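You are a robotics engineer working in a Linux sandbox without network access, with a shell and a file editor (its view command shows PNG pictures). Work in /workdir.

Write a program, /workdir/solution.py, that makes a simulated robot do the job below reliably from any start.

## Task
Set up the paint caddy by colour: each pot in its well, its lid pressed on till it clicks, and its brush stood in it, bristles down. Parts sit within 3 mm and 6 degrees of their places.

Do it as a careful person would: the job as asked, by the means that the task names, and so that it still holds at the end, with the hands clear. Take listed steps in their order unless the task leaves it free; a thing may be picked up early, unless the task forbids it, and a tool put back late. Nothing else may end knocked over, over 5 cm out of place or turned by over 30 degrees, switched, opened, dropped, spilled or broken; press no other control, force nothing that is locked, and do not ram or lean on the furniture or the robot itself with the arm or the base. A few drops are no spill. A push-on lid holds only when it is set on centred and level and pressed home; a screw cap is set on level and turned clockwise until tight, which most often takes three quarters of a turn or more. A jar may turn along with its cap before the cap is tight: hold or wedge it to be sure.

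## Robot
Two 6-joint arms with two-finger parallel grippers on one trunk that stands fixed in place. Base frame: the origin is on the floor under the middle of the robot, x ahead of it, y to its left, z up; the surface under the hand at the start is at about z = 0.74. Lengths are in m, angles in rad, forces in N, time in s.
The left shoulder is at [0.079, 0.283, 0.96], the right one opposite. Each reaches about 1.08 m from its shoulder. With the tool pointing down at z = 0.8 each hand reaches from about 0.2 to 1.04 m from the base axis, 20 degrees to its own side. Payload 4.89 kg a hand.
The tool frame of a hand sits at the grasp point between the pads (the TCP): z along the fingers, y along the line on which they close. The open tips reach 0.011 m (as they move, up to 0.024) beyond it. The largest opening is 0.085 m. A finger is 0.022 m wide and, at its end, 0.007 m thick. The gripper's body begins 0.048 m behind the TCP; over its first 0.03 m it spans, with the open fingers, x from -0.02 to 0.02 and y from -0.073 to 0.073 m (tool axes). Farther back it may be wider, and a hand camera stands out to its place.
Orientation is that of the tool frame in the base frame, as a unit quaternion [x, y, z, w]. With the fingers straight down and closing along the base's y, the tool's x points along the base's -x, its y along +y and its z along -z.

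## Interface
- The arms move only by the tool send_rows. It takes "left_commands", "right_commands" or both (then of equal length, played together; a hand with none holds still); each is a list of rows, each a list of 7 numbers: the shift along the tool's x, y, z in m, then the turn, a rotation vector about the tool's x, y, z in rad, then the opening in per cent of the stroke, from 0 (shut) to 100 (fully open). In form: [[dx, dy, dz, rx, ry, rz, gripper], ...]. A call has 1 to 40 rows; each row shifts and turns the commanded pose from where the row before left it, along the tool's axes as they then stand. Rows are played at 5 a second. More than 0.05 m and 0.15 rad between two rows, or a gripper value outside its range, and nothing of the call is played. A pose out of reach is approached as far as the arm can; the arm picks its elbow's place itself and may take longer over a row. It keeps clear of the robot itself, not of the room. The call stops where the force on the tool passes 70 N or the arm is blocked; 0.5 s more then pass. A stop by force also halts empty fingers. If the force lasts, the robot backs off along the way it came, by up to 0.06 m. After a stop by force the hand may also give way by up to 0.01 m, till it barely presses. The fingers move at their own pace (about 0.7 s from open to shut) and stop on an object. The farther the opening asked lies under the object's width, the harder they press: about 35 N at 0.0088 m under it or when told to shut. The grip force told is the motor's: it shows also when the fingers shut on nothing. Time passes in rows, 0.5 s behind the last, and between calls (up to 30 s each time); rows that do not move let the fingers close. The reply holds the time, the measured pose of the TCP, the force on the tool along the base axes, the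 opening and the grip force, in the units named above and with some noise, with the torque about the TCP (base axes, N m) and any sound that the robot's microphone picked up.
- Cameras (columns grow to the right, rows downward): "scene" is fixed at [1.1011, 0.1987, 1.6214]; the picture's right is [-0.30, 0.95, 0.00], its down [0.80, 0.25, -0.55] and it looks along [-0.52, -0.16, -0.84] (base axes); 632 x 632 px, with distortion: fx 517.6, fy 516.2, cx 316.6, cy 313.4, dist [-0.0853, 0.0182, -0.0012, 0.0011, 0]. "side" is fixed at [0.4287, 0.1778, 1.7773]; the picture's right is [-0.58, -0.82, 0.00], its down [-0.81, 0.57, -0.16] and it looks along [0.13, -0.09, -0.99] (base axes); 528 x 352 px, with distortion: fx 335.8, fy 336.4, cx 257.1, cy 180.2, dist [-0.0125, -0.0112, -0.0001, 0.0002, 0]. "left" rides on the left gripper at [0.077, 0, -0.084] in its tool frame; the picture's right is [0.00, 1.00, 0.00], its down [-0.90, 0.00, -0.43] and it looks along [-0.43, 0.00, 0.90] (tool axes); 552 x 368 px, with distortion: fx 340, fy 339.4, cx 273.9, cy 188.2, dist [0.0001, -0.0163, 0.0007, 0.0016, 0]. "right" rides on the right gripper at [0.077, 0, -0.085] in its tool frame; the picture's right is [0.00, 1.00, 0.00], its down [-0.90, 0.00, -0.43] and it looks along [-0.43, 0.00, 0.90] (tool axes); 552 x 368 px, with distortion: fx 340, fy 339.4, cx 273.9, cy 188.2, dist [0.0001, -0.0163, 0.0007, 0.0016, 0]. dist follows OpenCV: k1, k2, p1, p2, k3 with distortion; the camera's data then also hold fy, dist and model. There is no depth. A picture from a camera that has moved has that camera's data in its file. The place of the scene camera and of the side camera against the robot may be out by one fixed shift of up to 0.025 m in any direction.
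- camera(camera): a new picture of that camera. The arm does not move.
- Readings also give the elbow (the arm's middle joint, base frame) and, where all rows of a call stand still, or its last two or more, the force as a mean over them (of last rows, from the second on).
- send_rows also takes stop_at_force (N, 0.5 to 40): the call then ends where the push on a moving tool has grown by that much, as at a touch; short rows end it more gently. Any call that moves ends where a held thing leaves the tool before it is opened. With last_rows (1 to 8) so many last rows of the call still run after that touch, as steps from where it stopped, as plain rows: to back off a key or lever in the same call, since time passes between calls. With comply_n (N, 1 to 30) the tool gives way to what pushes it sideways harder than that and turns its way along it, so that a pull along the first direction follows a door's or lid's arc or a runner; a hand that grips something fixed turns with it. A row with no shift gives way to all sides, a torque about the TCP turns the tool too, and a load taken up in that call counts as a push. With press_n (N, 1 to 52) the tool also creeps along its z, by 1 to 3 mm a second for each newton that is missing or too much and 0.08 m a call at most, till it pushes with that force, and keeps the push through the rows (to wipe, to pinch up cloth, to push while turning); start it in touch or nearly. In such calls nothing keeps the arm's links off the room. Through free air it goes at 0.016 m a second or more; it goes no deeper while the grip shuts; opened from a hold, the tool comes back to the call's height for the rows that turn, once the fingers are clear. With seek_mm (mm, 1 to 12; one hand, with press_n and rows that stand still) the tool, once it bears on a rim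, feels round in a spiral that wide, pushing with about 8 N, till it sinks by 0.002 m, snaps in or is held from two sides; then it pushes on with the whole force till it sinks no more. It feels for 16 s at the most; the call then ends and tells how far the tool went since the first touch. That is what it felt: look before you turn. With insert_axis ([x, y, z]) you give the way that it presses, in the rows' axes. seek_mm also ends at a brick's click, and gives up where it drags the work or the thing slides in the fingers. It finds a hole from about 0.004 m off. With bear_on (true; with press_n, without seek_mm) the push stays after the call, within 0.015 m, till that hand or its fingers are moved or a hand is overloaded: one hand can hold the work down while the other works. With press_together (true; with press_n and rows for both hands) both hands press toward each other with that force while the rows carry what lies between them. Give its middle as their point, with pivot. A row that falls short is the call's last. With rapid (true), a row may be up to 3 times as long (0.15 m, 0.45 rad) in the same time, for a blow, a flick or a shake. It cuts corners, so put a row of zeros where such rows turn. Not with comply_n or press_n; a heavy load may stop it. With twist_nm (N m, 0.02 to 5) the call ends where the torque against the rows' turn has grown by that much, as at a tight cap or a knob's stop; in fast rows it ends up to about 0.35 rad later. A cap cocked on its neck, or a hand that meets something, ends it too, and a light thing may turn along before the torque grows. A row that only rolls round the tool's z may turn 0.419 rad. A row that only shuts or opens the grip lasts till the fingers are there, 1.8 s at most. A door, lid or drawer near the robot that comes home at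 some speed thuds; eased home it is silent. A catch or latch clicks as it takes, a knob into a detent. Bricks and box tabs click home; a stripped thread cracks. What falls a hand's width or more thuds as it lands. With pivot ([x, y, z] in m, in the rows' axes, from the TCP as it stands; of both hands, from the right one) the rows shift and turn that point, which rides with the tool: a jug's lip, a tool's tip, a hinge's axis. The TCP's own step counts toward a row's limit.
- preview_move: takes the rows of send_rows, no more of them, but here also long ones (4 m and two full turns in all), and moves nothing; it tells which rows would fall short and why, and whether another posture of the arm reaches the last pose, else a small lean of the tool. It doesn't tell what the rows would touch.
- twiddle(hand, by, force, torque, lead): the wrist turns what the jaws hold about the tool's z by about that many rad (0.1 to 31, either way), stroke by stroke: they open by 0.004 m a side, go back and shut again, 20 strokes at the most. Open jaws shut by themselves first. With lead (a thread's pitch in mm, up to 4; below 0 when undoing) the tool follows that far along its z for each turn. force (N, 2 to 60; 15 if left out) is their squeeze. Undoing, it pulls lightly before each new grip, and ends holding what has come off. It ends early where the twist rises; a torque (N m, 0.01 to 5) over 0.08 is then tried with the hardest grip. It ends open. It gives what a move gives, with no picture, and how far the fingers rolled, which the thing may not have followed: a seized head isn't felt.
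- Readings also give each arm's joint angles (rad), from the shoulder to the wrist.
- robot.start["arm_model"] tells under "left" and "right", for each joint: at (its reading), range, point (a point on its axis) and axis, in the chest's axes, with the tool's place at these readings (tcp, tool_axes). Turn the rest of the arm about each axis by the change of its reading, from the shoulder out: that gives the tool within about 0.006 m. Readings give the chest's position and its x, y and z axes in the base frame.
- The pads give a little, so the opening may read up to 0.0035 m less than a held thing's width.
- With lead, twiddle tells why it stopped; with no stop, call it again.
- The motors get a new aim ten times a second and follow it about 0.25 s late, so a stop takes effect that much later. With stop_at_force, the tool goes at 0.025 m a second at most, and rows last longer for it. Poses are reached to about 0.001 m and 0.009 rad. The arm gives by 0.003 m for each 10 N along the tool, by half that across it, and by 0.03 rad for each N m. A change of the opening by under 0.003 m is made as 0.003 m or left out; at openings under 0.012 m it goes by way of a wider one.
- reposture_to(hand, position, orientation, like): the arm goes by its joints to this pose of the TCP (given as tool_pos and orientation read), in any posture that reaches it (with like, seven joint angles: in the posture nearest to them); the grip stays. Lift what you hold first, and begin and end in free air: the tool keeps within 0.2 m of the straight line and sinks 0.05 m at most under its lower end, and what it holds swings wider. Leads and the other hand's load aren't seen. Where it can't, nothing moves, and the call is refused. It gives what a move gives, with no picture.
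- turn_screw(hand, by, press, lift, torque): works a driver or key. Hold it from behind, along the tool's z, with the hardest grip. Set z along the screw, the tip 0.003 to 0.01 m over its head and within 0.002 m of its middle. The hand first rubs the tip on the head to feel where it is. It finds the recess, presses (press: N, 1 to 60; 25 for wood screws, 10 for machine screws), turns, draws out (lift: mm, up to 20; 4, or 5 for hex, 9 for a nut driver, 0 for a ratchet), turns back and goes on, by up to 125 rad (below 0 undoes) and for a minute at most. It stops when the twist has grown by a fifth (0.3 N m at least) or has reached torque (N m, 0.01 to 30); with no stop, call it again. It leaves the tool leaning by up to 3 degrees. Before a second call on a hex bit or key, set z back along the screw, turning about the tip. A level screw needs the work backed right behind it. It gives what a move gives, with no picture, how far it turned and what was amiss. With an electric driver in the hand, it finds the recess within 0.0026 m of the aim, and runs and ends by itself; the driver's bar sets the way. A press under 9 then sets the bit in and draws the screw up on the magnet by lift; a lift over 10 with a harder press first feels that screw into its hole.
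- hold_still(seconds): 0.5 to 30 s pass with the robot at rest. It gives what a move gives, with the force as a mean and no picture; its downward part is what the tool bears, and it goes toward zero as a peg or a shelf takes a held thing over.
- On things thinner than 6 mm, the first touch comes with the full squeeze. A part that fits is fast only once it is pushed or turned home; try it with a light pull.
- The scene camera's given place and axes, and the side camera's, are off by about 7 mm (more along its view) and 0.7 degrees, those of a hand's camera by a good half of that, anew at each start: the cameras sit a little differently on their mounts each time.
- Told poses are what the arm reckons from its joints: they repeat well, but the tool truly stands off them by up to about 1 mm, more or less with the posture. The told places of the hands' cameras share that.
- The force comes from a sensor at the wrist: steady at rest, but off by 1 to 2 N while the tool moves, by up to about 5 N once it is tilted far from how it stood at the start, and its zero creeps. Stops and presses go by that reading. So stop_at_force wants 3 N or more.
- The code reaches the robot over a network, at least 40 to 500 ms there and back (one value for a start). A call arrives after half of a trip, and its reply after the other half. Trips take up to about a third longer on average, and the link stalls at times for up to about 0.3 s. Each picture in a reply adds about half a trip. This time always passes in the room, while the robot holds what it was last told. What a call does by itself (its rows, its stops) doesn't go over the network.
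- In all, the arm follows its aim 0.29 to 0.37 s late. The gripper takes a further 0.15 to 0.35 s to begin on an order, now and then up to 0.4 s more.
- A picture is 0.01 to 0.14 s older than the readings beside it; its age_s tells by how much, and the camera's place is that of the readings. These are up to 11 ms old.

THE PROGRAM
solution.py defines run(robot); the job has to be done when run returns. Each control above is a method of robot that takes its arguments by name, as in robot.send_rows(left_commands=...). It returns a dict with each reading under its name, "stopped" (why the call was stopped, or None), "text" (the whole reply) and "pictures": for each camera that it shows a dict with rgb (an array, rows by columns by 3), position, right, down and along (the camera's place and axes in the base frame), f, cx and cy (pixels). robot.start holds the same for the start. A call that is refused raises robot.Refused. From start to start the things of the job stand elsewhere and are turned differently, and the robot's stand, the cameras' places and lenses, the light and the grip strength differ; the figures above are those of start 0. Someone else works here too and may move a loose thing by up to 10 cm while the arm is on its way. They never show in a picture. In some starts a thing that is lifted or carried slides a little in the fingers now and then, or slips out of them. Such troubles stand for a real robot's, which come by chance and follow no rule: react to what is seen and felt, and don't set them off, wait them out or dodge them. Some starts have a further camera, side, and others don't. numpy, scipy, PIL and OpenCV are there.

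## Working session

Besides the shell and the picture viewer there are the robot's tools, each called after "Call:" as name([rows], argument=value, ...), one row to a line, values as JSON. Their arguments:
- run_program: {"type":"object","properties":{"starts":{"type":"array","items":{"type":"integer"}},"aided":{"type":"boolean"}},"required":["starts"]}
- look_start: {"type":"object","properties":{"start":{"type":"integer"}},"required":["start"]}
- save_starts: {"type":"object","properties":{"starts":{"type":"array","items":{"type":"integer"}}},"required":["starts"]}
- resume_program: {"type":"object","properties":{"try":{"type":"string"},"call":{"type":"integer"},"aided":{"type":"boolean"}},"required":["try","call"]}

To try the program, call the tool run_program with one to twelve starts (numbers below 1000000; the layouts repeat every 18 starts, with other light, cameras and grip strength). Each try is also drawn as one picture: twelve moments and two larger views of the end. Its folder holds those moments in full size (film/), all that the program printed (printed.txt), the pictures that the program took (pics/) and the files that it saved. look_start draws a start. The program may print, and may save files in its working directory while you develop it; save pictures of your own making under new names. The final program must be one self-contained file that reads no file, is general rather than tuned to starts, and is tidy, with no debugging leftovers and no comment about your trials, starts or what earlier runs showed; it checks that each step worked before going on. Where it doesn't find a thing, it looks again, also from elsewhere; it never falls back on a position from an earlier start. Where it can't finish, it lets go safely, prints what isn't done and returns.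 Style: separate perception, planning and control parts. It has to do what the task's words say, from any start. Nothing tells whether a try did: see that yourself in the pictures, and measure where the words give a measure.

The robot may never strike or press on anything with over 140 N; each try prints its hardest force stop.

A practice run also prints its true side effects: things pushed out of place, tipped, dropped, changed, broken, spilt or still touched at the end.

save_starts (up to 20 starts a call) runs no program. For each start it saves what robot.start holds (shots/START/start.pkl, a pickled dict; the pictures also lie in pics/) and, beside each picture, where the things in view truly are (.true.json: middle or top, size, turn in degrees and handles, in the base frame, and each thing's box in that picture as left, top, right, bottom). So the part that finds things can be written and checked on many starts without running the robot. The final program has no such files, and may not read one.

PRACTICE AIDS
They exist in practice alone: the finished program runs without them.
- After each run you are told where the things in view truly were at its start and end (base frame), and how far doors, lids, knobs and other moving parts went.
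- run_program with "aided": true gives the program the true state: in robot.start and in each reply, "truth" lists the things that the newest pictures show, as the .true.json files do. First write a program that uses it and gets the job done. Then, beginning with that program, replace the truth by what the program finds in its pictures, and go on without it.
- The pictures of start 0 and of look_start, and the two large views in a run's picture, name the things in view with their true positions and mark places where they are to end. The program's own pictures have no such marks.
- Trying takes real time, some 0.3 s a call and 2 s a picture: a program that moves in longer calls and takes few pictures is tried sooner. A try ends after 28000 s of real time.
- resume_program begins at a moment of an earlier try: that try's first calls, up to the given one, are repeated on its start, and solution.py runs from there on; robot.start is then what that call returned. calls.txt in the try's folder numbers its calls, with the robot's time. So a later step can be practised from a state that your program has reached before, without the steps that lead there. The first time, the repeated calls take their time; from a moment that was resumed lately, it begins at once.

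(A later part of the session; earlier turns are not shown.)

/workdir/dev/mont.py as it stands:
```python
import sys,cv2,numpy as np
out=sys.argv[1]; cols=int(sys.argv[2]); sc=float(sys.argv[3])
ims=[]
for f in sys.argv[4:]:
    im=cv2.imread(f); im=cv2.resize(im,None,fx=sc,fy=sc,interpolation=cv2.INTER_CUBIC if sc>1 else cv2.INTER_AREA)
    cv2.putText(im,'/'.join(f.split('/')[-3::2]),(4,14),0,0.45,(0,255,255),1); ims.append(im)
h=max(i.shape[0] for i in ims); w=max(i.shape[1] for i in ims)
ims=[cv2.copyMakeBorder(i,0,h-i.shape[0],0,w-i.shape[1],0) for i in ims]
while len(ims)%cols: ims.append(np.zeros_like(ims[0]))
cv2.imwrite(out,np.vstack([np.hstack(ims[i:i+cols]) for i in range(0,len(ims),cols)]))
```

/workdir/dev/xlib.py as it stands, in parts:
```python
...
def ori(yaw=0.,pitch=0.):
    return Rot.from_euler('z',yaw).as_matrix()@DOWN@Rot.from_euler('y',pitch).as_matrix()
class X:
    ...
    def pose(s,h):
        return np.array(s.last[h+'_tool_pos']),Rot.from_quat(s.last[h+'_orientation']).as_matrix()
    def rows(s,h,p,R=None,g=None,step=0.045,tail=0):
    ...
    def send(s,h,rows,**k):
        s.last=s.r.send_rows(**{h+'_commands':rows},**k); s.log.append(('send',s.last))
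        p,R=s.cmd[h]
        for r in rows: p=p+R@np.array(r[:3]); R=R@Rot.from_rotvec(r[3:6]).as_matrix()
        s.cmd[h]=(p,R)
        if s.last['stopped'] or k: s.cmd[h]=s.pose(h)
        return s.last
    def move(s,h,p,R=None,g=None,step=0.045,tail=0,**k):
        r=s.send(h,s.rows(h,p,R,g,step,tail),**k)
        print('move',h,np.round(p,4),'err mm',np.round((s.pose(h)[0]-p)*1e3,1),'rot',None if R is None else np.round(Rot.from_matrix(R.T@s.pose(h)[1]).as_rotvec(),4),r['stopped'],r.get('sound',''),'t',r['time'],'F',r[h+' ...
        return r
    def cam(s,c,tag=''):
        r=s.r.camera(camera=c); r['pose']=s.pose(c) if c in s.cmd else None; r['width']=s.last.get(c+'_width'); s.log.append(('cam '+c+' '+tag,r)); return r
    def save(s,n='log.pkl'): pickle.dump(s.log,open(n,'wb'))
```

View /workdir/out/m.png

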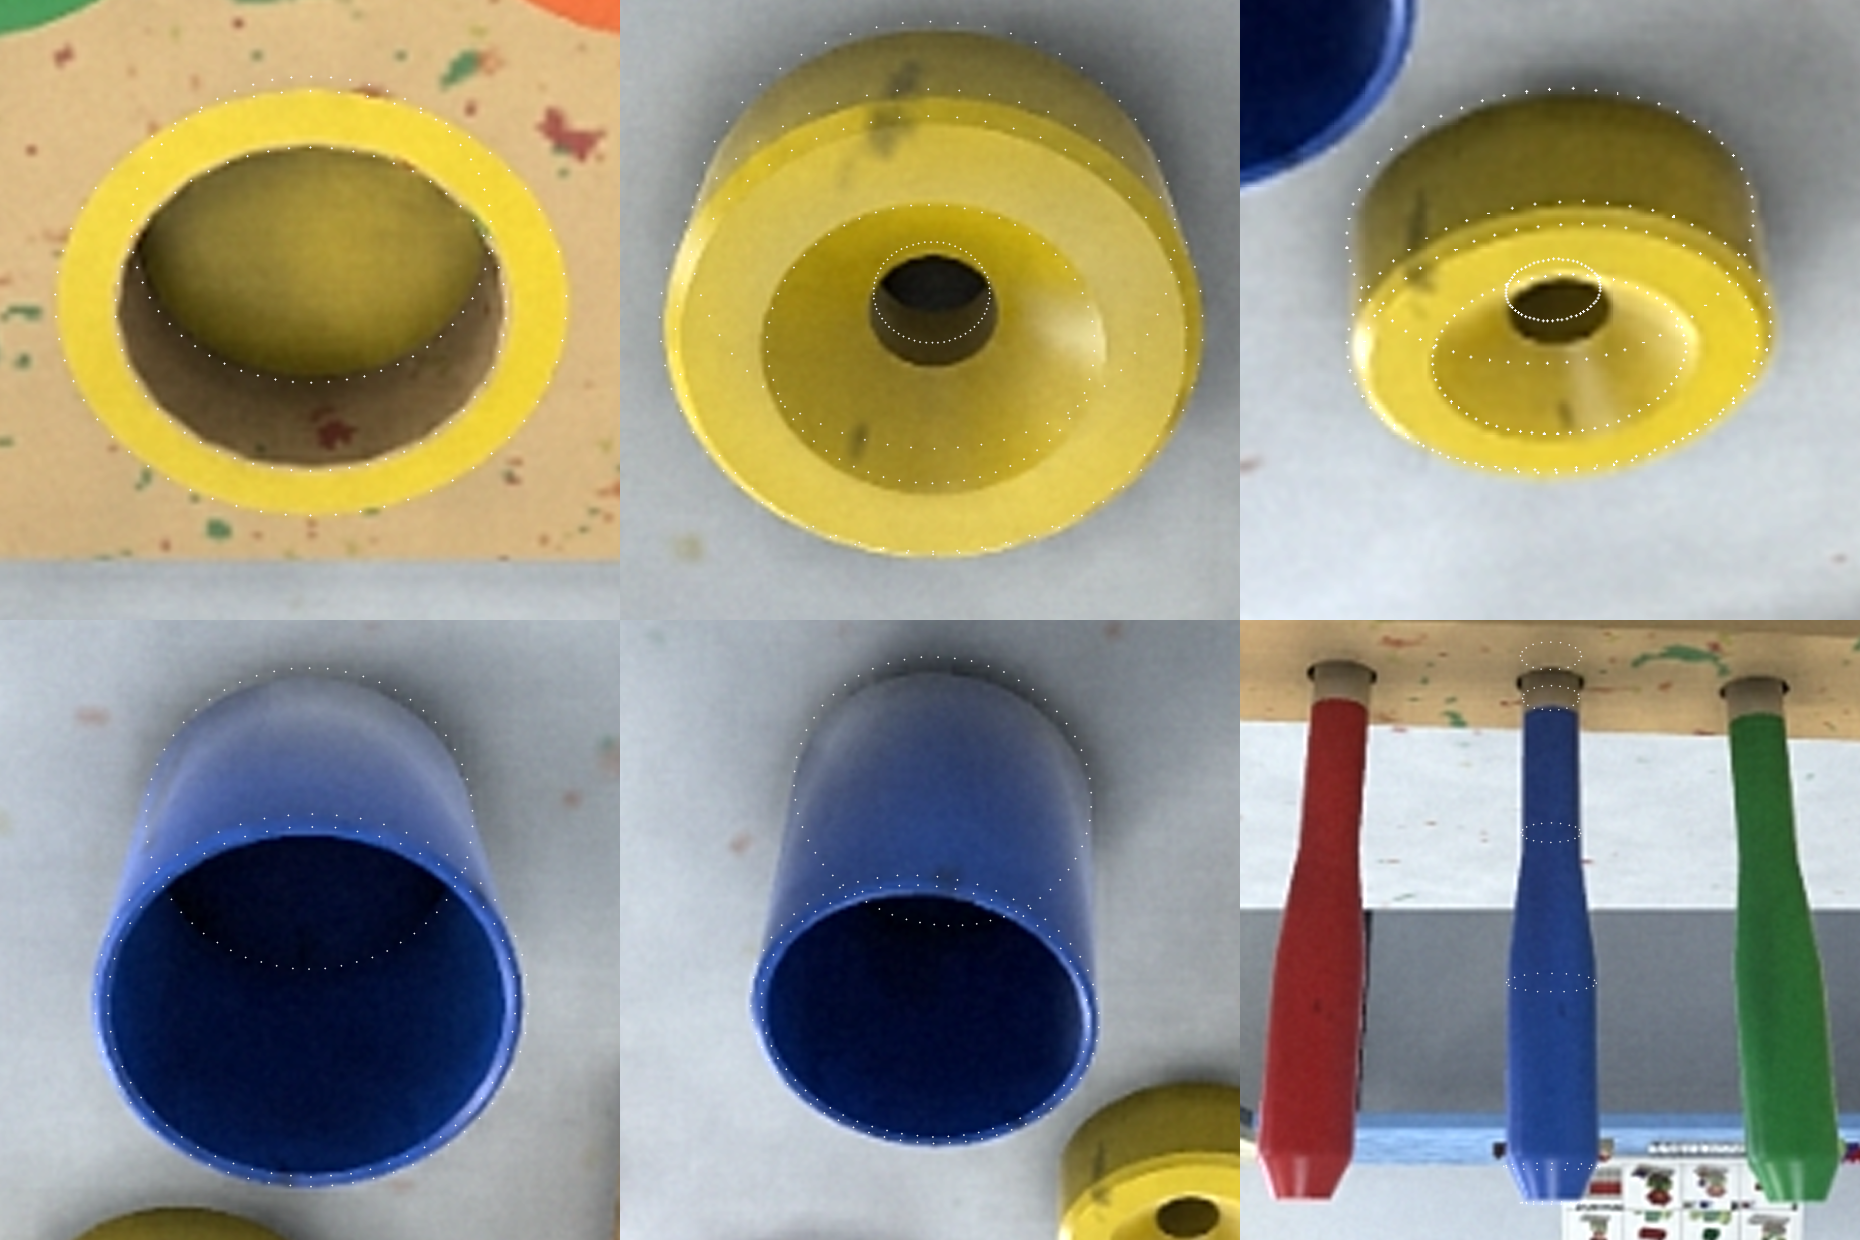

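```bash
cd /workdir; cat > dev/x3.py <<'E'
def show(x,tag):
    r=x.last
    known=('time','left_','right_','chest','left joints','right joints')
    print('  >>',tag,'|',r['stopped'],'|',[l for l in r['text'].split('\n') if not l.startswith(known)],[k for k in r if not k.startswith(known)],r['right_tool_pos'],r['right_ft_force'],r['right_wrist_torque'],r['right_width'])
def tr(x,name):
    r=x.cam('right',name); print('   truth',[(t['name'],t['centre'],t['tilt'],t['foot_top_z']) for t in r['truth'] if t['name'] in name])
def run(robot):
    x=X(robot); h='right'; O=ori()
    P=[.4893,-.1912]; W=[.6488,-.0896]; L=[.5903,-.2145]; B=[.7485,-.2483]
    x.move(h,[*P,0.86],O,g=80); tr(x,'blue paint pot')
    x.move(h,[*P,0.795],O); x.move(h,[*P,0.795],g=0); show(x,'grip'); tr(x,'blue paint pot')
    x.move(h,[*P,0.86],O); tr(x,'blue paint pot')
    x.move(h,[*W,0.86],O); x.move(h,[*W,0.828],O,tail=1); tr(x,'blue paint pot')
    x.move(h,[*W,0.795],O,step=0.004,stop_at_force=6); show(x,'pot down'); tr(x,'blue paint pot')
    p=x.cmd[h][0]; x.move(h,p,g=80); show(x,'open'); x.move(h,[*W,0.88],O); tr(x,'blue paint pot')
    x.move(h,[*L,0.88],O,g=88); x.move(h,[*L,0.7645],O); tr(x,'yellow funnel lid'); x.move(h,[*L,0.7645],g=0); show(x,'grip'); tr(x,'yellow funnel lid')
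    x.move(h,[*L,0.86],O); tr(x,'yellow funnel lid');x.move(h,[*W,0.86],O); x.move(h,[*W,0.832],O,tail=1); tr(x,'yellow funnel lid blue paint pot')
    x.move(h,[*W,0.80],O,step=0.003,stop_at_force=5); show(x,'lid touch'); tr(x,'yellow funnel lid blue paint pot')
    for i in range(12):
        x.send(h,[[0,0,0.0015,0,0,0,0],[0]*7,[0]*7]); show(x,'push%d'%i)
        if x.last['right_ft_force'][2]>40: break
    tr(x,'yellow funnel lid blue paint pot')
    p=x.pose(h)[0]; x.move(h,p,g=88); show(x,'open'); x.move(h,[*W,0.93],O); tr(x,'yellow funnel lid blue paint pot')
    O2=ori(0.0)
    x.move(h,[*B,0.94],O2,g=40); tr(x,'blue chubby brush'); x.move(h,[*B,0.88],O2); tr(x,'blue chubby brush'); x.move(h,[*B,0.88],g=0); show(x,'grip'); tr(x,'blue chubby brush')
    x.move(h,[*B,0.96],O2); tr(x,'blue chubby brush'); x.move(h,[*W,0.96],O); x.move(h,[*W,0.95],O,tail=1); tr(x,'blue chubby brush')
    x.move(h,[*W,0.87],O,step=0.005,stop_at_force=4); show(x,'brush down'); tr(x,'blue chubby brush')
    p=x.cmd[h][0]; x.move(h,p,g=40); show(x,'open'); x.move(h,[*W,0.97],O); tr(x,'blue chubby brush yellow funnel lid blue paint pot')
    x.save()
E
cat dev/xlib.py dev/x3.py > solution.py
```

```text
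(no output)
```

Call:
run_program(starts=[0], aided=true)

```text
start 0: the program ran to its end; ended at 61 s after 59 calls; force stops 0; side effects: none; picture: runs/004_start0/film.png
truly, at the start (base frame, m): paint caddy middle [0.61, 0.0, 0.753], turned -90.0 degrees; red paint pot middle [0.549, 0.217, 0.767], turned -107.0 degrees; red chubby brush middle [0.745, -0.291, 0.817], turned -95.0 degrees; yellow paint pot middle [0.748, 0.211, 0.767], turned -67.0 degrees; yellow chubby brush middle [0.755, -0.159, 0.817], turned -95.0 degrees; blue paint pot middle [0.489, -0.19, 0.767], turned -159.0 degrees; blue chubby brush middle [0.748, -0.247, 0.817], turned -95.0 degrees; orange paint pot middle [0.671, 0.26, 0.767], turned -9.0 degrees; orange chubby brush middle [0.741, -0.334, 0.817], turned -95.0 degrees; green paint pot middle [0.579, 0.368, 0.767], turned 83.0 degrees; green chubby brush middle [0.752, -0.203, 0.817], turned -95.0 degrees; red funnel lid middle [0.574, -0.325, 0.751], turned -125.0 degrees; yellow funnel lid middle [0.59, -0.213, 0.751], turned 164.0 degrees; blue funnel lid middle [0.743, 0.116, 0.751], turned -13.0 degrees; orange funnel lid middle [0.472, -0.332, 0.751], turned 6.0 degrees; green funnel lid middle [0.466, 0.29, 0.751], turned -84.0 degrees
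truly, at the end (base frame, m): paint caddy middle [0.61, 0.0, 0.753], turned -90.0 degrees; red paint pot middle [0.549, 0.217, 0.767], turned -107.0 degrees; red chubby brush middle [0.745, -0.291, 0.817], turned -95.0 degrees; yellow paint pot middle [0.748, 0.211, 0.767], turned -67.0 degrees; yellow chubby brush middle [0.755, -0.159, 0.817], turned -95.0 degrees; blue paint pot middle [0.648, -0.088, 0.773], turned -157.0 degrees; blue chubby brush middle [0.649, -0.089, 0.821], turned -95.0 degrees; orange paint pot middle [0.671, 0.26, 0.767], turned -9.0 degrees; orange chubby brush middle [0.741, -0.334, 0.817], turned -95.0 degrees; green paint pot middle [0.579, 0.368, 0.767], turned 83.0 degrees; green chubby brush middle [0.752, -0.203, 0.817], turned -95.0 degrees; red funnel lid middle [0.574, -0.325, 0.751], turned -125.0 degrees; yellow funnel lid middle [0.648, -0.088, 0.805], turned 167.0 degrees; blue funnel lid middle [0.743, 0.116, 0.751], turned -13.0 degrees; orange funnel lid middle [0.472, -0.332, 0.751], turned 6.0 degrees; green funnel lid middle [0.466, 0.29, 0.751], turned -84.0 degrees
0.2483  0.88  ] err mm [-0.2 -0.5  0.8] rot [ 0.    -0.002  0.   ] None  t 48.5 F [-0.7, 0.1, 0.4] w 0.0344 0.0
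   truth [('blue chubby brush', [0.748, -0.247, 0.817], 0, [0.746, 0.888])]
move right [ 0.7485 -0.2483  0.88  ] err mm [-0.2 -0.4  0.8] rot None None  t 50.2 F [-0.7, 0.3, 0.0] w 0.0167 34.9
  >> grip | None | [] ['stopped', 'text', 'truth', 'pictures'] [0.7483, -0.2487, 0.8808] [-0.7, 0.3, 0.0] [-0.06, -0.09, 0.02] 0.0167
   truth [('blue chubby brush', [0.748, -0.248, 0.817], 1, [0.746, 0.888])]
move right [ 0.7485 -0.2483  0.96  ] err mm [ 0.1 -0.5  0.5] rot [0.002 0.002 0.   ] None  t 51.5 F [-0.3, 0.0, -0.4] w 0.0167 34.8
   truth [('blue chubby brush', [0.748, -0.248, 0.897], 0, [0.826, 0.968])]
move right [ 0.6488 -0.0896  0.96  ] err mm [-0.1 -0.4 -0.3] rot [0.002 0.    0.   ] None  t 53.3 F [-0.4, 0.3, 0.2] w 0.0167 34.4
move right [ 0.6488 -0.0896  0.95  ] err mm [ 0.  -0.4 -0.1] rot [0.002 0.002 0.   ] None  t 54.4 F [-1.4, 0.1, 0.0] w 0.0167 34.8
   truth [('blue chubby brush', [0.648, -0.089, 0.886], 0, [0.815, 0.957])]
move right [ 0.6488 -0.0896  0.87  ] err mm [ 0.7  0.  14.8] rot [0.002 0.    0.   ] stopped in row 15 (right hand): the force on the tool changed by as much as was asked; the commanded pose now lies on the row's line, as far along as the tool got  t 58.2 F [-0.4, 0.8, 0.5] w 0.0167 35.0
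  >> brush down | stopped in row 15 (right hand): the force on the tool changed by as much as was asked; the commanded pose now lies on the row's line, as far along as the tool got | ["stopped in row 15 (right hand): the force on the tool changed by as much as was asked; the commanded pose now lies on the row's line, as far along as the tool got"] ['stopped', 'text', 'stopped in row 15 (right hand)', 'truth', 'pictures'] [0.6495, -0.0896, 0.8848] [-0.4, 0.8, 0.5] [-0.13, -0.09, 0.03] 0.0167
   truth [('blue chubby brush', [0.649, -0.089, 0.821], 0, [0.75, 0.892])]
move right [ 0.6495 -0.0896  0.8848] err mm [0. 0. 0.] rot None None  t 59.7 F [-0.1, 0.7, -0.6] w 0.0344 0.1
  >> open | None | [] ['stopped', 'text', 'truth', 'pictures'] [0.6495, -0.0896, 0.8848] [-0.1, 0.7, -0.6] [-0.11, -0.01, 0.02] 0.0344
move right [ 0.6488 -0.0896  0.97  ] err mm [-0.3 -0.5 -0.1] rot [0.002 0.    0.   ] None  t 60.8 F [-0.3, 0.3, -0.2] w 0.0344 0.2
   truth [('blue paint pot', [0.648, -0.088, 0.773], 0, [0.746, 0.801]), ('blue chubby brush', [0.649, -0.089, 0.821], 0, [0.75, 0.892]), ('yellow funnel lid', [0.648, -0.088, 0.805], 0, [0.794, 0.816])]
```

```bash
cd /workdir; cat runs/004_start0/printed.txt | sed "s/\['stopped', 'text'.*'pictures'\]//" | cut -c1-330 | head -70; python3 dev/mont.py out/m.png 4 0.85 $(ls runs/004_start0/pics/*right.png | tail -n +2)
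```

```text
move right [ 0.4893 -0.1912  0.86  ] err mm [ 0.  -0.7  0.3] rot [-0.002 -0.002  0.   ] None  t 1.9 F [0.0, 0.4, 0.0] w 0.0684 0.0
   truth [('blue paint pot', [0.489, -0.19, 0.767], 0, [0.74, 0.795])]
move right [ 0.4893 -0.1912  0.795 ] err mm [-0.1 -0.4 -0.4] rot [0. 0. 0.] None  t 3.1 F [-1.0, 0.7, 0.8] w 0.0684 0.1
move right [ 0.4893 -0.1912  0.795 ] err mm [-0.1 -0.4  0.1] rot None None  t 5.0 F [-0.3, 0.3, 0.1] w 0.05 34.4
  >> grip | None | []  [0.4892, -0.1916, 0.7951] [-0.3, 0.3, 0.1] [-0.07, -0.05, 0.02] 0.05
   truth [('blue paint pot', [0.489, -0.191, 0.768], 0, [0.74, 0.795])]
move right [ 0.4893 -0.1912  0.86  ] err mm [ 0.3 -0.5  0.7] rot [ 0.    -0.002  0.   ] None  t 6.3 F [0.0, 0.5, -1.4] w 0.05 34.4
   truth [('blue paint pot', [0.489, -0.191, 0.833], 0, [0.806, 0.861])]
move right [ 0.6488 -0.0896  0.86  ] err mm [ 0.4 -0.1 -0.6] rot [ 0.    -0.002  0.   ] None  t 8.3 F [-0.9, 0.5, -0.6] w 0.05 34.4
move right [ 0.6488 -0.0896  0.828 ] err mm [ 0.3 -0.3 -0.1] rot [ 0.    -0.002  0.   ] None  t 9.4 F [-0.5, -0.2, -0.2] w 0.05 34.8
   truth [('blue paint pot', [0.648, -0.089, 0.8], 0, [0.773, 0.828])]
move right [ 0.6488 -0.0896  0.795 ] err mm [-0.1  0.6 21.8] rot [0. 0. 0.] stopped in row 5 (right hand): the force on the tool changed by as much as was asked; the commanded pose now lies on the row's line, as far along as the tool got  t 11.2 F [-0.4, 0.4, -0.7] w 0.05 34.5
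  >> pot down | stopped in row 5 (right hand): the force on the tool changed by as much as was asked; the commanded pose now lies on the row's line, as far along as the tool got | ["stopped in row 5 (right hand): the force on the tool changed by as much as was asked; the commanded pose now lies on the row's line, as far along as
   truth [('blue paint pot', [0.648, -0.089, 0.789], 0, [0.762, 0.817])]
move right [ 0.6487 -0.089   0.8168] err mm [ 0.5 -0.8 -0.2] rot None None  t 12.9 F [0.1, 0.6, -0.4] w 0.0676 0.1
  >> open | None | []  [0.6492, -0.0898, 0.8166] [0.1, 0.6, -0.4] [-0.1, 0.02, 0.01] 0.0676
move right [ 0.6488 -0.0896  0.88  ] err mm [ 0.1 -1.5  0.3] rot [ 0.    -0.002  0.   ] None  t 14.0 F [-0.1, 0.5, -0.4] w 0.0676 0.1
   truth [('blue paint pot', [0.648, -0.088, 0.773], 0, [0.746, 0.801])]
move right [ 0.5903 -0.2145  0.88  ] err mm [-0.2 -1.  -0.4] rot [-0.004 -0.002  0.   ] None  t 15.7 F [-1.4, 0.2, -0.1] w 0.0749 0.0
move right [ 0.5903 -0.2145  0.7645] err mm [ 0.  -0.5 -0.1] rot [0.    0.002 0.   ] None  t 17.0 F [-1.1, 0.1, 0.5] w 0.0749 0.1
   truth [('yellow funnel lid', [0.59, -0.213, 0.751], 0, [0.74, 0.762])]
move right [ 0.5903 -0.2145  0.7645] err mm [ 0.1 -0.6  0. ] rot None None  t 19.1 F [-1.2, -0.2, 0.2] w 0.0564 34.7
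  >> grip | None | []  [0.5904, -0.2151, 0.7645] [-1.2, -0.2, 0.2] [0.02, -0.17, 0.01] 0.0564
   truth [('yellow funnel lid', [0.59, -0.215, 0.751], 0, [0.74, 0.762])]
move right [ 0.5903 -0.2145  0.86  ] err mm [-0.4 -0.8 -0.7] rot [0. 0. 0.] None  t 20.6 F [-0.9, 0.4, -0.5] w 0.0564 34.1
   truth [('yellow funnel lid', [0.59, -0.215, 0.846], 0, [0.835, 0.857])]
move right [ 0.6488 -0.0896  0.86  ] err mm [ 0.2 -0.4 -0.1] rot [0. 0. 0.] None  t 22.2 F [-0.7, 0.4, -0.1] w 0.0564 34.7
move right [ 0.6488 -0.0896  0.832 ] err mm [-0.3 -1.   0. ] rot [0. 0. 0.] None  t 23.3 F [-1.1, 0.2, 0.4] w 0.0564 33.9
   truth [('blue paint pot', [0.648, -0.088, 0.773], 0, [0.746, 0.801]), ('yellow funnel lid', [0.649, -0.09, 0.819], 0, [0.808, 0.83])]
move right [ 0.6488 -0.0896  0.8   ] err mm [ 0.1 -0.4 25.4] rot [-0.002  0.     0.   ] stopped in row 5 (right hand): the force on the tool changed by as much as was asked; the commanded pose now lies on the row's line, as far along as the tool got  t 25.0 F [-0.5, 0.1, 1.6] w 0.0564 34.4
  >> lid touch | stopped in row 5 (right hand): the force on the tool changed by as much as was asked; the commanded pose now lies on the row's line, as far along as the tool got | ["stopped in row 5 (right hand): the force on the tool changed by as much as was asked; the commanded pose now lies on the row's line, as far along a
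   truth [('blue paint pot', [0.648, -0.088, 0.774], 1, [0.746, 0.802]), ('yellow funnel lid', [0.649, -0.089, 0.812], 1, [0.8, 0.824])]
  >> push0 | None | []  [0.6489, -0.0901, 0.8253] [0.0, 0.0, 2.4] [0.08, -0.05, 0.0] 0.0564
  >> push1 | None | []  [0.6491, -0.0898, 0.825] [-0.7, 0.6, 6.1] [0.12, -0.02, 0.01] 0.0564
  >> push2 | None | []  [0.6493, -0.09, 0.8249] [-1.3, 0.4, 8.4] [0.17, 0.01, 0.04] 0.0564
  >> push3 | None | []  [0.6492, -0.0899, 0.8247] [0.2, 0.4, 9.6] [0.18, 0.05, 0.01] 0.0564
  >> push4 | None | []  [0.6495, -0.0906, 0.8235] [-0.1, 0.7, 11.7] [0.14, 0.0, 0.01] 0.056
  >> push5 | None | []  [0.6497, -0.0905, 0.823] [-0.6, 0.1, 13.8] [0.14, 0.01, 0.01] 0.056
  >> push6 | None | []  [0.6499, -0.0904, 0.8225] [-0.6, 0.1, 16.1] [0.13, 0.08, 0.01] 0.056
  >> push7 | None | []  [0.6501, -0.0904, 0.8222] [-1.1, -0.8, 18.1] [0.15, 0.11, 0.02] 0.056
  >> push8 | None | []  [0.65, -0.0903, 0.8217] [-1.8, -0.6, 20.6] [0.11, 0.13, 0.01] 0.0564
  >> push9 | None | []  [0.65, -0.0903, 0.8212] [-1.1, -0.4, 22.6] [0.2, 0.13, 0.02] 0.0564
  >> push10 | None | []  [0.6504, -0.0899, 0.8204] [-1.3, -0.6, 23.7] [0.23, 0.17, 0.04] 0.0564
  >> push11 | None | []  [0.6507, -0.09, 0.8197] [-1.6, -0.6, 24.9] [0.25, 0.11, 0.03] 0.0568
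   truth [('blue paint pot', [0.648, -0.088, 0.773], 1, [0.745, 0.801]), ('yellow funnel lid', [0.65, -0.09, 0.809], 7, [0.794, 0.825])]
move right [ 0.6507 -0.09    0.8197] err mm [ 0.  -1.1 -0.7] rot None None  t 42.4 F [0.1, 0.8, -0.1] w 0.0756 0.1
  >> open | None | []  [0.6507, -0.0911, 0.819] [0.1, 0.8, -0.1] [-0.13, 0.02, 0.0] 0.0756
move right [ 0.6488 -0.0896  0.93  ] err mm [-0.3 -0.9  0. ] rot [-0.002 -0.002  0.   ] None  t 43.7 F [-1.1, 0.3, -1.2] w 0.0756 0.1
   truth [('blue paint pot', [0.648, -0.088, 0.773], 0, [0.746, 0.801]), ('yellow funnel lid', [0.649, -0.09, 0.808], 11, [0.79, 0.826])]
move right [ 0.7485 -0.2483  0.94  ] err mm [-0.5 -0.2  0. ] rot [ 0.    -0.002  0.   ] None  t 46.5 F [-0.8, 0.5, -0.1] w 0.0344 0.0
   truth [('blue chubby brush', [0.748, -0.247, 0.817], 0, [0.746, 0.888])]
move right [ 0.7485 -0.2483  0.88  ] err mm [-0.2 -0.5  0.8] rot [ 0.    -0.002  0.   ] None  t 48.5 F [-0.7, 0.1, 0.4] w 0.0344 0.0
   truth [('blue chubby brush', [0.748, -0.247, 0.817], 0, [0.746, 0.888])]
move right [ 0.7485 -0.2483  0.88  ] err mm [-0.2 -0.4  0.8] rot None None  t 50.2 F [-0.7, 0.3, 0.0] w 0.0167 34.9
  >> grip | None | []  [0.7483, -0.2487, 0.8808] [-0.7, 0.3, 0.0] [-0.06, -0.09, 0.02] 0.0167
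   truth [('blue chubby brush', [0.748, -0.248, 0.817], 1, [0.746, 0.888])]
move right [ 0.7485 -0.2483  0.96  ] err mm [ 0.1 -0.5  0.5] rot [0.002 0.002 0.   ] None  t 51.5 F [-0.3, 0.0, -0.4] w 0.0167 34.8
   truth [('blue chubby brush', [0.748, -0.248, 0.897], 0, [0.826, 0.968])]
move right [ 0.6488 -0.0896  0.96  ] err mm [-0.1 -0.4 -0.3] rot [0.002 0.    0.   ] None  t 53.3 F [-0.4, 0.3, 0.2] w 0.0167 34.4
move right [ 0.6488 -0.0896  0.95  ] err mm [ 0.  -0.4 -0.1] rot [0.002 0.002 0.   ] None  t 54.4 F [-1.4, 0.1, 0.0] w 0.0167 34.8
   truth [('blue chubby brush', [0.648, -0.089, 0.886], 0, [0.815, 0.957])]
move right [ 0.6488 -0.0896  0.87  ] err mm [ 0.7  0.  14.8] rot [0.002 0.    0.   ] stopped in row 15 (right hand): the force on the tool changed by as much as was asked; the commanded pose now lies on the row's line, as far along as the tool got  t 58.2 F [-0.4, 0.8, 0.5] w 0.0167 35.0
  >> brush down | stopped in row 15 (right hand): the force on the tool changed by as much as was asked; the commanded pose now lies on the row's line, as far along as the tool got | ["stopped in row 15 (right hand): the force on the tool changed by as much as was asked; the commanded pose now lies on the row's line, as far alon
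   truth [('blue chubby brush', [0.649, -0.089, 0.821], 0, [0.75, 0.892])]
move right [ 0.6495 -0.0896  0.8848] err mm [0. 0. 0.] rot None None  t 59.7 F [-0.1, 0.7, -0.6] w 0.0344 0.1
  >> open | None | []  [0.6495, -0.0896, 0.8848] [-0.1, 0.7, -0.6] [-0.11, -0.01, 0.02] 0.0344
move right [ 0.6488 -0.0896  0.97  ] err mm [-0.3 -0.5 -0.1] rot [0.002 0.    0.   ] None  t 60.8 F [-0.3, 0.3, -0.2] w 0.0344 0.2
   truth [('blue paint pot', [0.648, -0.088, 0.773], 0, [0.746, 0.801]), ('blue chubby brush', [0.649, -0.089, 0.821], 0, [0.75, 0.892]), ('yellow funnel lid', [0.648, -0.088, 0.805], 0, [0.794, 0.816])]
```

View /workdir/out/m.png

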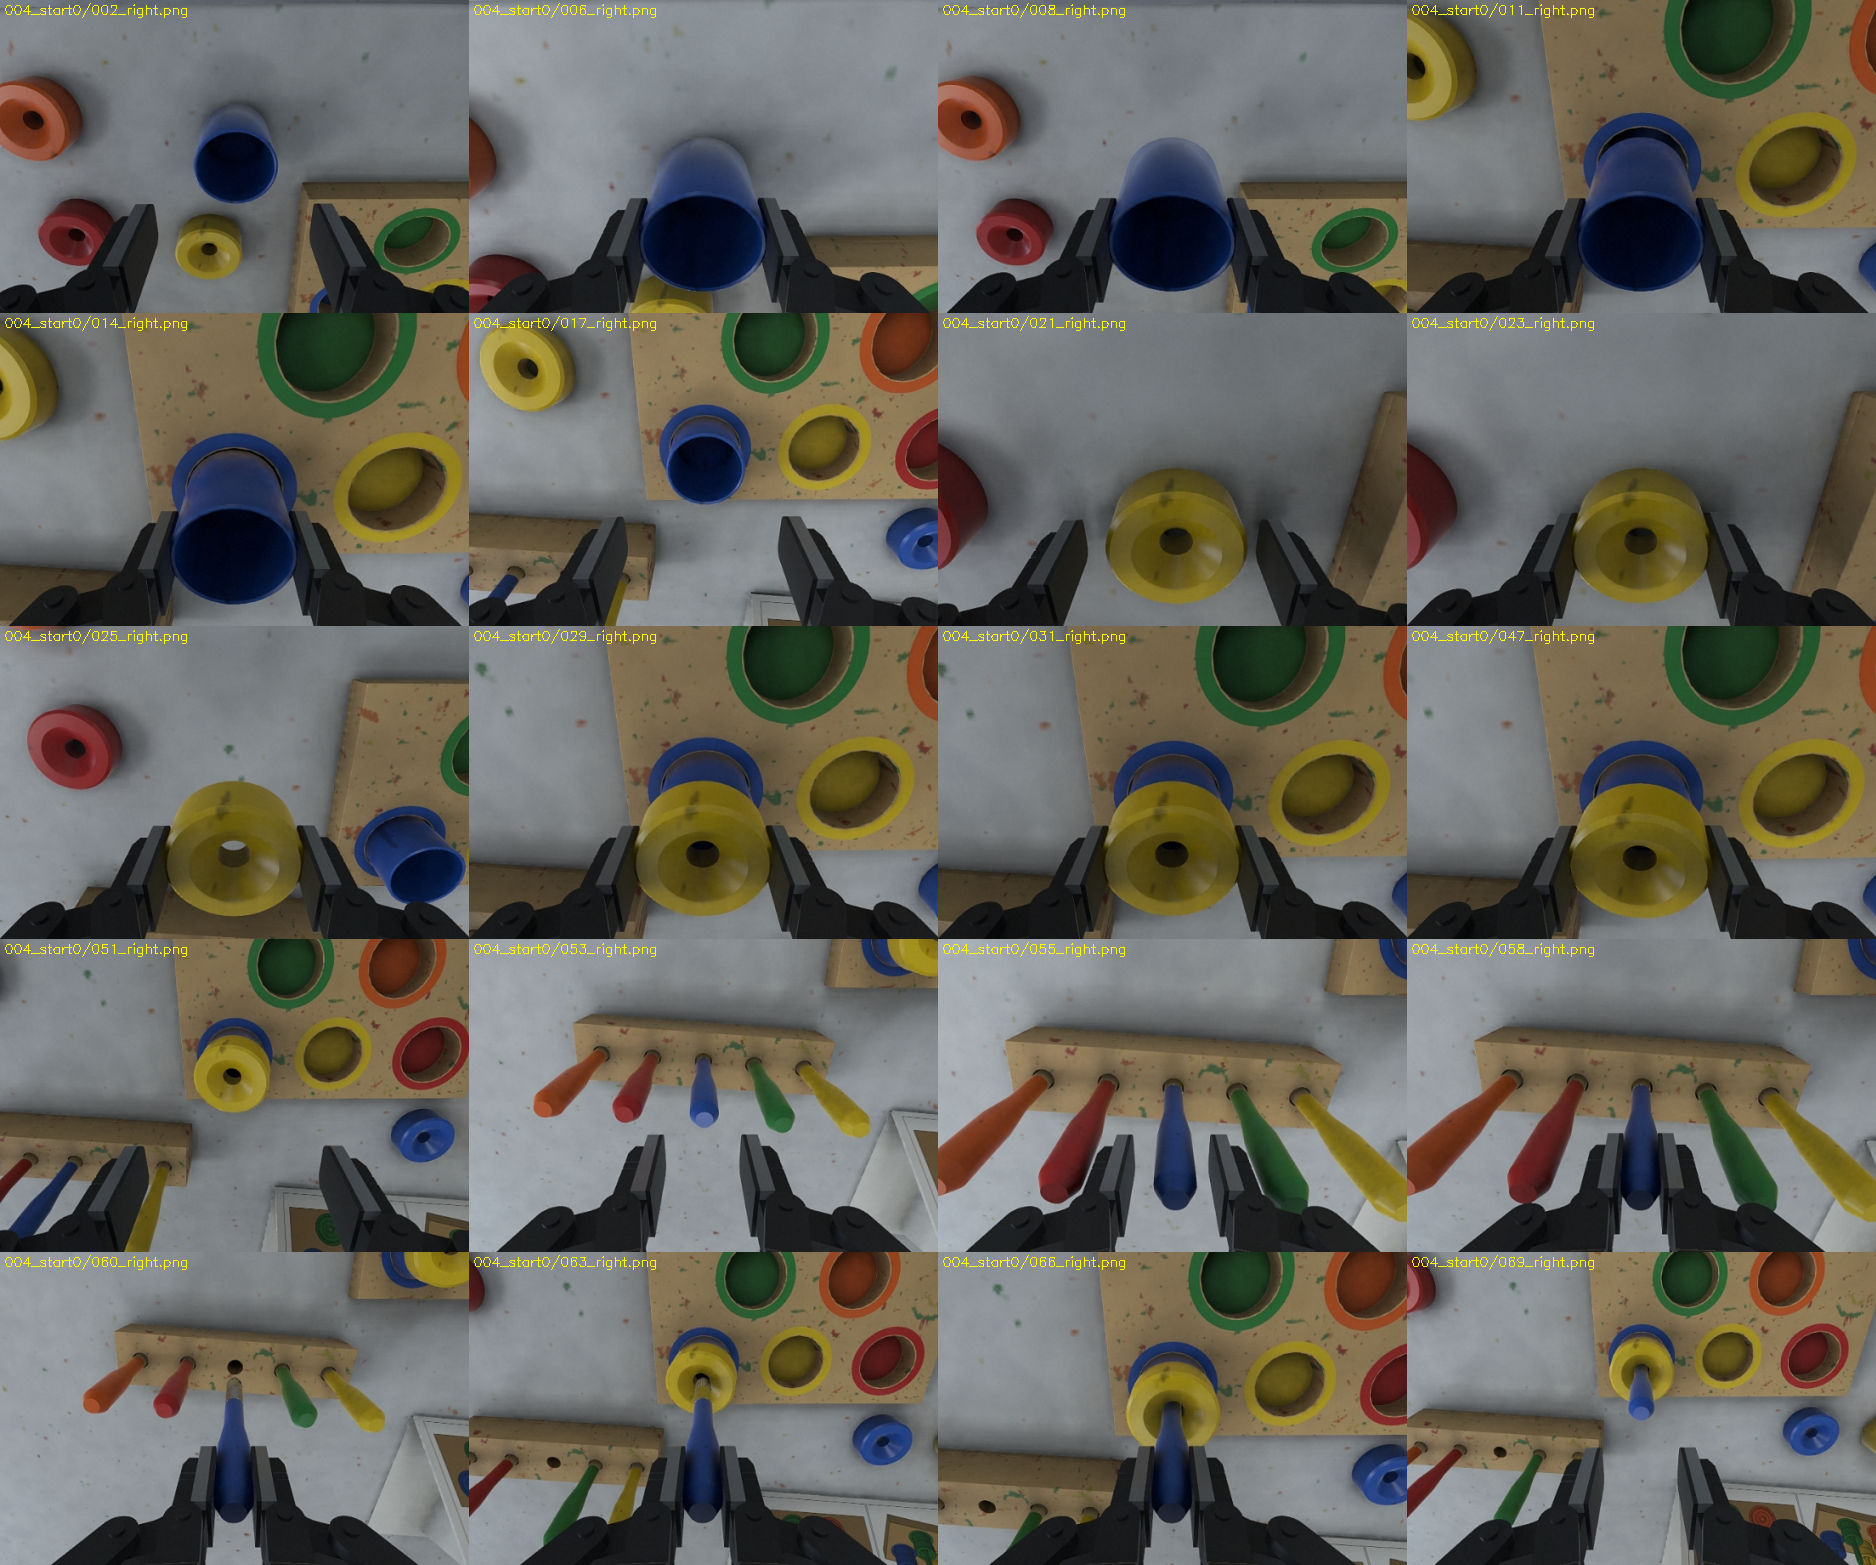

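```bash
cd /workdir; sed -n 20,30p runs/004_start0/calls.txt; cat > dev/x4.py <<'E'
def show(x,tag):
    r=x.last
    known=('time','left_','right_','chest','left joints','right joints','stopped in')
    print('  >>',tag,'|',bool(r['stopped']),'|',[l for l in r['text'].split('\n') if not l.startswith(known)],r['right_tool_pos'],r['right_ft_force'],r['right_wrist_torque'],r['right_width'],[(t['centre'],t['tilt'],t['foot_top_z']) for t in r['truth'] if t['name'] in 'yellow funnel lid blue paint pot'])
def settle(x,h,p,R):
    x.send(h,x.rows(h,p,R))
    for i in range(3):
        e=np.array(p)-x.pose(h)[0]
        if np.abs(e).max()<0.00025: break
        x.send(h,x.rows(h,x.cmd[h][0]+e)); x.cmd[h]=(x.cmd[h][0],x.cmd[h][1])
    print('settle',i,np.round(1e3*(np.array(p)-x.pose(h)[0]),1))
def run(robot):
    x=X(robot); h='right'; O=ori(); x.grip[h]=0
    W=np.array([.6484,-.0886])
    for d in [(0,0),(0,.0005),(0,.001),(0,.0015),(0,.002),(0,.003),(0,0),(.0005,0),(.001,0),(.0015,0),(.002,0),(0,0)]:
        settle(x,h,[*(W+d),0.830],O)
        x.send(h,[[0,0,0.002,0,0,0,0]]*9,stop_at_force=3); show(x,str(d))
        if d==(0,0): x.cam(h)
        last=x.pose(h)[0]
        x.send(h,x.rows(h,[*last[:2],0.830],O))
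    settle(x,h,[*W,0.830],O)
    x.send(h,[[0,0,0.002,0,0,0,0]]*9,stop_at_force=3); show(x,'final')
    for i in range(14):
        x.send(h,[[0,0,0.0015,0,0,0,0],[0]*7,[0]*7]); show(x,'push%d'%i)
        if x.last['right_ft_force'][2]>40: break
    x.cam(h)
    x.move(h,x.pose(h)[0],g=88); x.move(h,[*W,0.9],O); show(x,'end'); x.cam(h)
    x.save()
E
cat dev/xlib.py dev/x4.py > solution.py
```

```text
20 19.2 s camera
21 20.6 s send_rows
22 20.6 s camera
23 22.2 s send_rows
24 23.3 s send_rows
25 23.4 s camera
26 25.0 s send_rows
27 25.1 s camera
28 26.5 s send_rows
29 27.8 s send_rows
30 29.1 s send_rows
```

Call:
resume_program(try="004_start0", call=24, aided=true)

```text
start 0: the program ran to its end; ended at 124 s after 96 calls; force stops 0; side effects: none; picture: runs/005_start0/film.png
truly, at the start (base frame, m): paint caddy middle [0.61, 0.0, 0.753], turned -90.0 degrees; red paint pot middle [0.549, 0.217, 0.767], turned -107.0 degrees; red chubby brush middle [0.745, -0.291, 0.817], turned -95.0 degrees; yellow paint pot middle [0.748, 0.211, 0.767], turned -67.0 degrees; yellow chubby brush middle [0.755, -0.159, 0.817], turned -95.0 degrees; blue paint pot middle [0.489, -0.19, 0.767], turned -159.0 degrees; blue chubby brush middle [0.748, -0.247, 0.817], turned -95.0 degrees; orange paint pot middle [0.671, 0.26, 0.767], turned -9.0 degrees; orange chubby brush middle [0.741, -0.334, 0.817], turned -95.0 degrees; green paint pot middle [0.579, 0.368, 0.767], turned 83.0 degrees; green chubby brush middle [0.752, -0.203, 0.817], turned -95.0 degrees; red funnel lid middle [0.574, -0.325, 0.751], turned -125.0 degrees; yellow funnel lid middle [0.59, -0.213, 0.751], turned 164.0 degrees; blue funnel lid middle [0.743, 0.116, 0.751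], turned -13.0 degrees; orange funnel lid middle [0.472, -0.332, 0.751], turned 6.0 degrees; green funnel lid middle [0.466, 0.29, 0.751], turned -84.0 degrees
truly, at the end (base frame, m): paint caddy middle [0.61, 0.0, 0.753], turned -90.0 degrees; red paint pot middle [0.549, 0.217, 0.767], turned -107.0 degrees; red chubby brush middle [0.745, -0.291, 0.817], turned -95.0 degrees; yellow paint pot middle [0.748, 0.211, 0.767], turned -67.0 degrees; yellow chubby brush middle [0.755, -0.159, 0.817], turned -95.0 degrees; blue paint pot middle [0.648, -0.088, 0.773], turned -158.0 degrees; blue chubby brush middle [0.748, -0.247, 0.817], turned -95.0 degrees; orange paint pot middle [0.671, 0.26, 0.767], turned -9.0 degrees; orange chubby brush middle [0.741, -0.334, 0.817], turned -95.0 degrees; green paint pot middle [0.579, 0.368, 0.767], turned 83.0 degrees; green chubby brush middle [0.752, -0.203, 0.817], turned -95.0 degrees; red funnel lid middle [0.574, -0.325, 0.751], turned -125.0 degrees; yellow funnel lid middle [0.648, -0.088, 0.804], turned 168.0 degrees; blue funnel lid middle [0.743, 0.116, 0.751], turned -13.0 degrees; orange funnel lid middle [0.472, -0.332, 0.751], turned 6.0 degrees; green funnel lid middle [0.466, 0.29, 0.751], turned -84.0 degrees
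.826])]
  >> push3 | False | [] [0.6488, -0.0881, 0.8217] [-1.6, -0.8, 8.5] [-0.11, -0.08, 0.0] 0.0564 [([0.647, -0.088, 0.773], 0, [0.746, 0.801]), ([0.649, -0.088, 0.808], 10, [0.791, 0.825])]
  >> push4 | False | [] [0.6483, -0.088, 0.8184] [-0.9, 0.0, 6.8] [-0.08, 0.06, 0.0] 0.056 [([0.648, -0.087, 0.773], 0, [0.746, 0.801]), ([0.648, -0.088, 0.805], 0, [0.794, 0.816])]
  >> push5 | False | [] [0.6484, -0.0879, 0.8183] [-0.7, -0.1, 8.8] [-0.08, 0.06, 0.01] 0.056 [([0.648, -0.087, 0.773], 0, [0.746, 0.801]), ([0.648, -0.087, 0.805], 0, [0.794, 0.816])]
  >> push6 | False | [] [0.6484, -0.0878, 0.8183] [-1.8, -0.7, 11.4] [-0.06, 0.02, 0.02] 0.056 [([0.648, -0.087, 0.773], 0, [0.746, 0.801]), ([0.648, -0.087, 0.805], 0, [0.794, 0.816])]
  >> push7 | False | [] [0.6486, -0.0878, 0.8181] [-2.5, -0.8, 15.2] [-0.15, 0.04, 0.02] 0.056 [([0.648, -0.087, 0.773], 0, [0.746, 0.801]), ([0.648, -0.087, 0.805], 0, [0.794, 0.816])]
  >> push8 | False | [] [0.6488, -0.088, 0.8179] [-2.7, -1.2, 17.1] [-0.14, 0.09, -0.01] 0.056 [([0.648, -0.088, 0.773], 0, [0.746, 0.801]), ([0.648, -0.087, 0.805], 0, [0.794, 0.816])]
  >> push9 | False | [] [0.6487, -0.0878, 0.8172] [-1.4, -0.9, 17.9] [0.0, -0.01, 0.0] 0.056 [([0.648, -0.088, 0.773], 0, [0.746, 0.801]), ([0.648, -0.087, 0.805], 0, [0.794, 0.816])]
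  >> push10 | False | [] [0.6489, -0.0879, 0.8157] [-1.3, -0.7, 19.0] [-0.05, 0.04, 0.0] 0.056 [([0.648, -0.088, 0.773], 0, [0.746, 0.801]), ([0.648, -0.087, 0.805], 0, [0.794, 0.816])]
  >> push11 | False | [] [0.6491, -0.0879, 0.8144] [-1.7, -0.8, 19.0] [-0.05, -0.01, 0.01] 0.056 [([0.648, -0.088, 0.773], 0, [0.746, 0.801]), ([0.648, -0.087, 0.805], 0, [0.794, 0.816])]
  >> push12 | False | ['heard: snap'] [0.649, -0.0881, 0.8133] [-2.8, -1.3, 20.3] [-0.13, 0.01, 0.03] 0.056 [([0.648, -0.088, 0.773], 0, [0.746, 0.801]), ([0.648, -0.088, 0.804], 0, [0.793, 0.815])]
  >> push13 | False | [] [0.6491, -0.0882, 0.813] [-2.6, -1.2, 24.1] [-0.22, 0.03, 0.02] 0.056 [([0.648, -0.088, 0.773], 0, [0.746, 0.801]), ([0.648, -0.088, 0.804], 0, [0.793, 0.815])]
move right [ 0.6491 -0.0882  0.813 ] err mm [ 0.  -0.5 -0.5] rot None None  t 122.6 F [-0.7, 0.8, 0.6] w 0.0752 0.1
move right [ 0.6484 -0.0886  0.9   ] err mm [ 0.1 -1.3 -0.6] rot [-0.002 -0.002  0.   ] None  t 123.7 F [-0.6, 0.5, -0.2] w 0.0752 0.0
  >> end | False | [] [0.6485, -0.0899, 0.8994] [-0.6, 0.5, -0.2] [-0.08, -0.07, -0.01] 0.0752 [([0.648, -0.088, 0.773], 0, [0.746, 0.801]), ([0.648, -0.088, 0.804], 0, [0.793, 0.815])]
```

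```bash
cd /workdir; cat runs/005_start0/printed.txt | cut -c1-260 | head -32
```

```text
settle 2 [-0.6 -0.1  0. ]
  >> (0, 0) | True | [] [0.649, -0.0886, 0.8239] [-0.4, 0.3, -0.4] [-0.04, -0.06, 0.01] 0.0564 [([0.648, -0.088, 0.773], 0, [0.746, 0.801]), ([0.649, -0.088, 0.81], 5, [0.796, 0.825])]
settle 2 [-0.4 -0.3  0.9]
  >> (0, 0.0005) | True | [] [0.6486, -0.0879, 0.8236] [-0.6, -0.2, -0.4] [0.01, -0.06, 0.01] 0.0564 [([0.647, -0.087, 0.773], 0, [0.746, 0.801]), ([0.649, -0.087, 0.81], 7, [0.794, 0.826])]
settle 2 [-0.6  0.3 -0.3]
  >> (0, 0.001) | True | [] [0.6489, -0.0879, 0.8216] [-0.1, -0.2, 0.3] [0.03, -0.03, 0.03] 0.0564 [([0.647, -0.088, 0.774], 0, [0.746, 0.801]), ([0.649, -0.087, 0.808], 8, [0.792, 0.824])]
settle 2 [-1.2  0.4  0. ]
  >> (0, 0.0015) | True | [] [0.6488, -0.0878, 0.822] [-0.5, 0.3, 0.5] [-0.05, -0.07, 0.02] 0.0564 [([0.648, -0.088, 0.774], 0, [0.746, 0.801]), ([0.649, -0.087, 0.808], 9, [0.792, 0.825])]
settle 2 [-0.3  0.5 -0.4]
  >> (0, 0.002) | True | [] [0.6486, -0.0873, 0.8249] [-0.7, 0.2, 0.1] [-0.1, -0.12, 0.01] 0.0564 [([0.647, -0.087, 0.774], 0, [0.746, 0.801]), ([0.649, -0.087, 0.811], 9, [0.795, 0.828])]
settle 2 [-0.8  0.3  0.1]
  >> (0, 0.003) | True | [] [0.6497, -0.0865, 0.8252] [-0.1, -0.2, 0.3] [-0.15, -0.04, 0.01] 0.0564 [([0.647, -0.087, 0.774], 1, [0.746, 0.801]), ([0.65, -0.086, 0.812], 9, [0.795, 0.829])]
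settle 2 [-0.2 -0.6  0.5]
  >> (0, 0) | True | [] [0.6486, -0.088, 0.8218] [-0.6, 0.5, 0.6] [-0.08, -0.09, 0.02] 0.0564 [([0.647, -0.088, 0.773], 0, [0.746, 0.801]), ([0.649, -0.087, 0.808], 9, [0.792, 0.825])]
settle 2 [ 0.3  0.7 -0.4]
  >> (0.0005, 0) | True | [] [0.6484, -0.0885, 0.822] [-0.1, 1.0, 0.2] [-0.17, -0.01, 0.0] 0.0564 [([0.647, -0.088, 0.773], 0, [0.746, 0.801]), ([0.649, -0.088, 0.808], 9, [0.792, 0.825])]
settle 1 [-0.2 -0.2 -0.2]
  >> (0.001, 0) | True | [] [0.6489, -0.0885, 0.8221] [-0.6, 0.3, 0.2] [-0.06, -0.04, 0.04] 0.0564 [([0.647, -0.088, 0.773], 0, [0.746, 0.801]), ([0.65, -0.088, 0.809], 9, [0.792, 0.826])]
settle 2 [-0.  -0.6 -0.5]
  >> (0.0015, 0) | True | [] [0.6499, -0.0883, 0.8231] [-0.1, -0.2, -0.1] [-0.01, -0.01, 0.02] 0.0564 [([0.647, -0.088, 0.773], 0, [0.746, 0.801]), ([0.651, -0.087, 0.809], 9, [0.793, 0.826])]
settle 2 [ 0.6 -0.4  0.6]
  >> (0.002, 0) | True | [] [0.6496, -0.0882, 0.8221] [-0.9, 0.2, 0.4] [-0.05, -0.08, 0.02] 0.0564 [([0.647, -0.088, 0.773], 0, [0.746, 0.801]), ([0.65, -0.087, 0.809], 10, [0.792, 0.826])]
settle 2 [-0.9  0.9 -0.7]
  >> (0, 0) | True | [] [0.6485, -0.089, 0.8224] [-0.2, 0.2, 0.6] [-0.05, -0.03, 0.02] 0.0564 [([0.647, -0.088, 0.773], 0, [0.746, 0.801]), ([0.649, -0.088, 0.809], 10, [0.791, 0.826])]
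settle 2 [ 0.1 -0.6  0.7]
  >> final | True | [] [0.6484, -0.0878, 0.8237] [-0.7, 0.4, 0.3] [-0.08, -0.08, 0.0] 0.0564 [([0.647, -0.088, 0.773], 0, [0.746, 0.801]), ([0.649, -0.087, 0.81], 10, [0.793, 0.828])]
  >> push0 | False | [] [0.6484, -0.088, 0.8221] [-1.1, 0.0, 0.4] [-0.02, -0.16, 0.02] 0.0564 [([0.647, -0.088, 0.773], 0, [0.746, 0.801]), ([0.649, -0.087, 0.809], 10, [0.791, 0.826])]
  >> push1 | False | [] [0.6484, -0.088, 0.8219] [-0.3, -0.1, 2.1] [-0.02, -0.08, 0.02] 0.0564 [([0.647, -0.088, 0.773], 0, [0.746, 0.801]), ([0.649, -0.087, 0.808], 10, [0.791, 0.826])]
  >> push2 | False | [] [0.6486, -0.0881, 0.8217] [-1.1, -0.7, 6.7] [-0.08, -0.06, 0.01] 0.0564 [([0.647, -0.088, 0.773], 0, [0.746, 0.801]), ([0.649, -0.087, 0.808], 10, [0.791, 0.826])]
  >> push3 | False | [] [0.6488, -0.0881, 0.8217] [-1.6, -0.8, 8.5] [-0.11, -0.08, 0.0] 0.0564 [([0.647, -0.088, 0.773], 0, [0.746, 0.801]), ([0.649, -0.088, 0.808], 10, [0.791, 0.825])]
  >> push4 | False | [] [0.6483, -0.088, 0.8184] [-0.9, 0.0, 6.8] [-0.08, 0.06, 0.0] 0.056 [([0.648, -0.087, 0.773], 0, [0.746, 0.801]), ([0.648, -0.088, 0.805], 0, [0.794, 0.816])]
  >> push5 | False | [] [0.6484, -0.0879, 0.8183] [-0.7, -0.1, 8.8] [-0.08, 0.06, 0.01] 0.056 [([0.648, -0.087, 0.773], 0, [0.746, 0.801]), ([0.648, -0.087, 0.805], 0, [0.794, 0.816])]
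```

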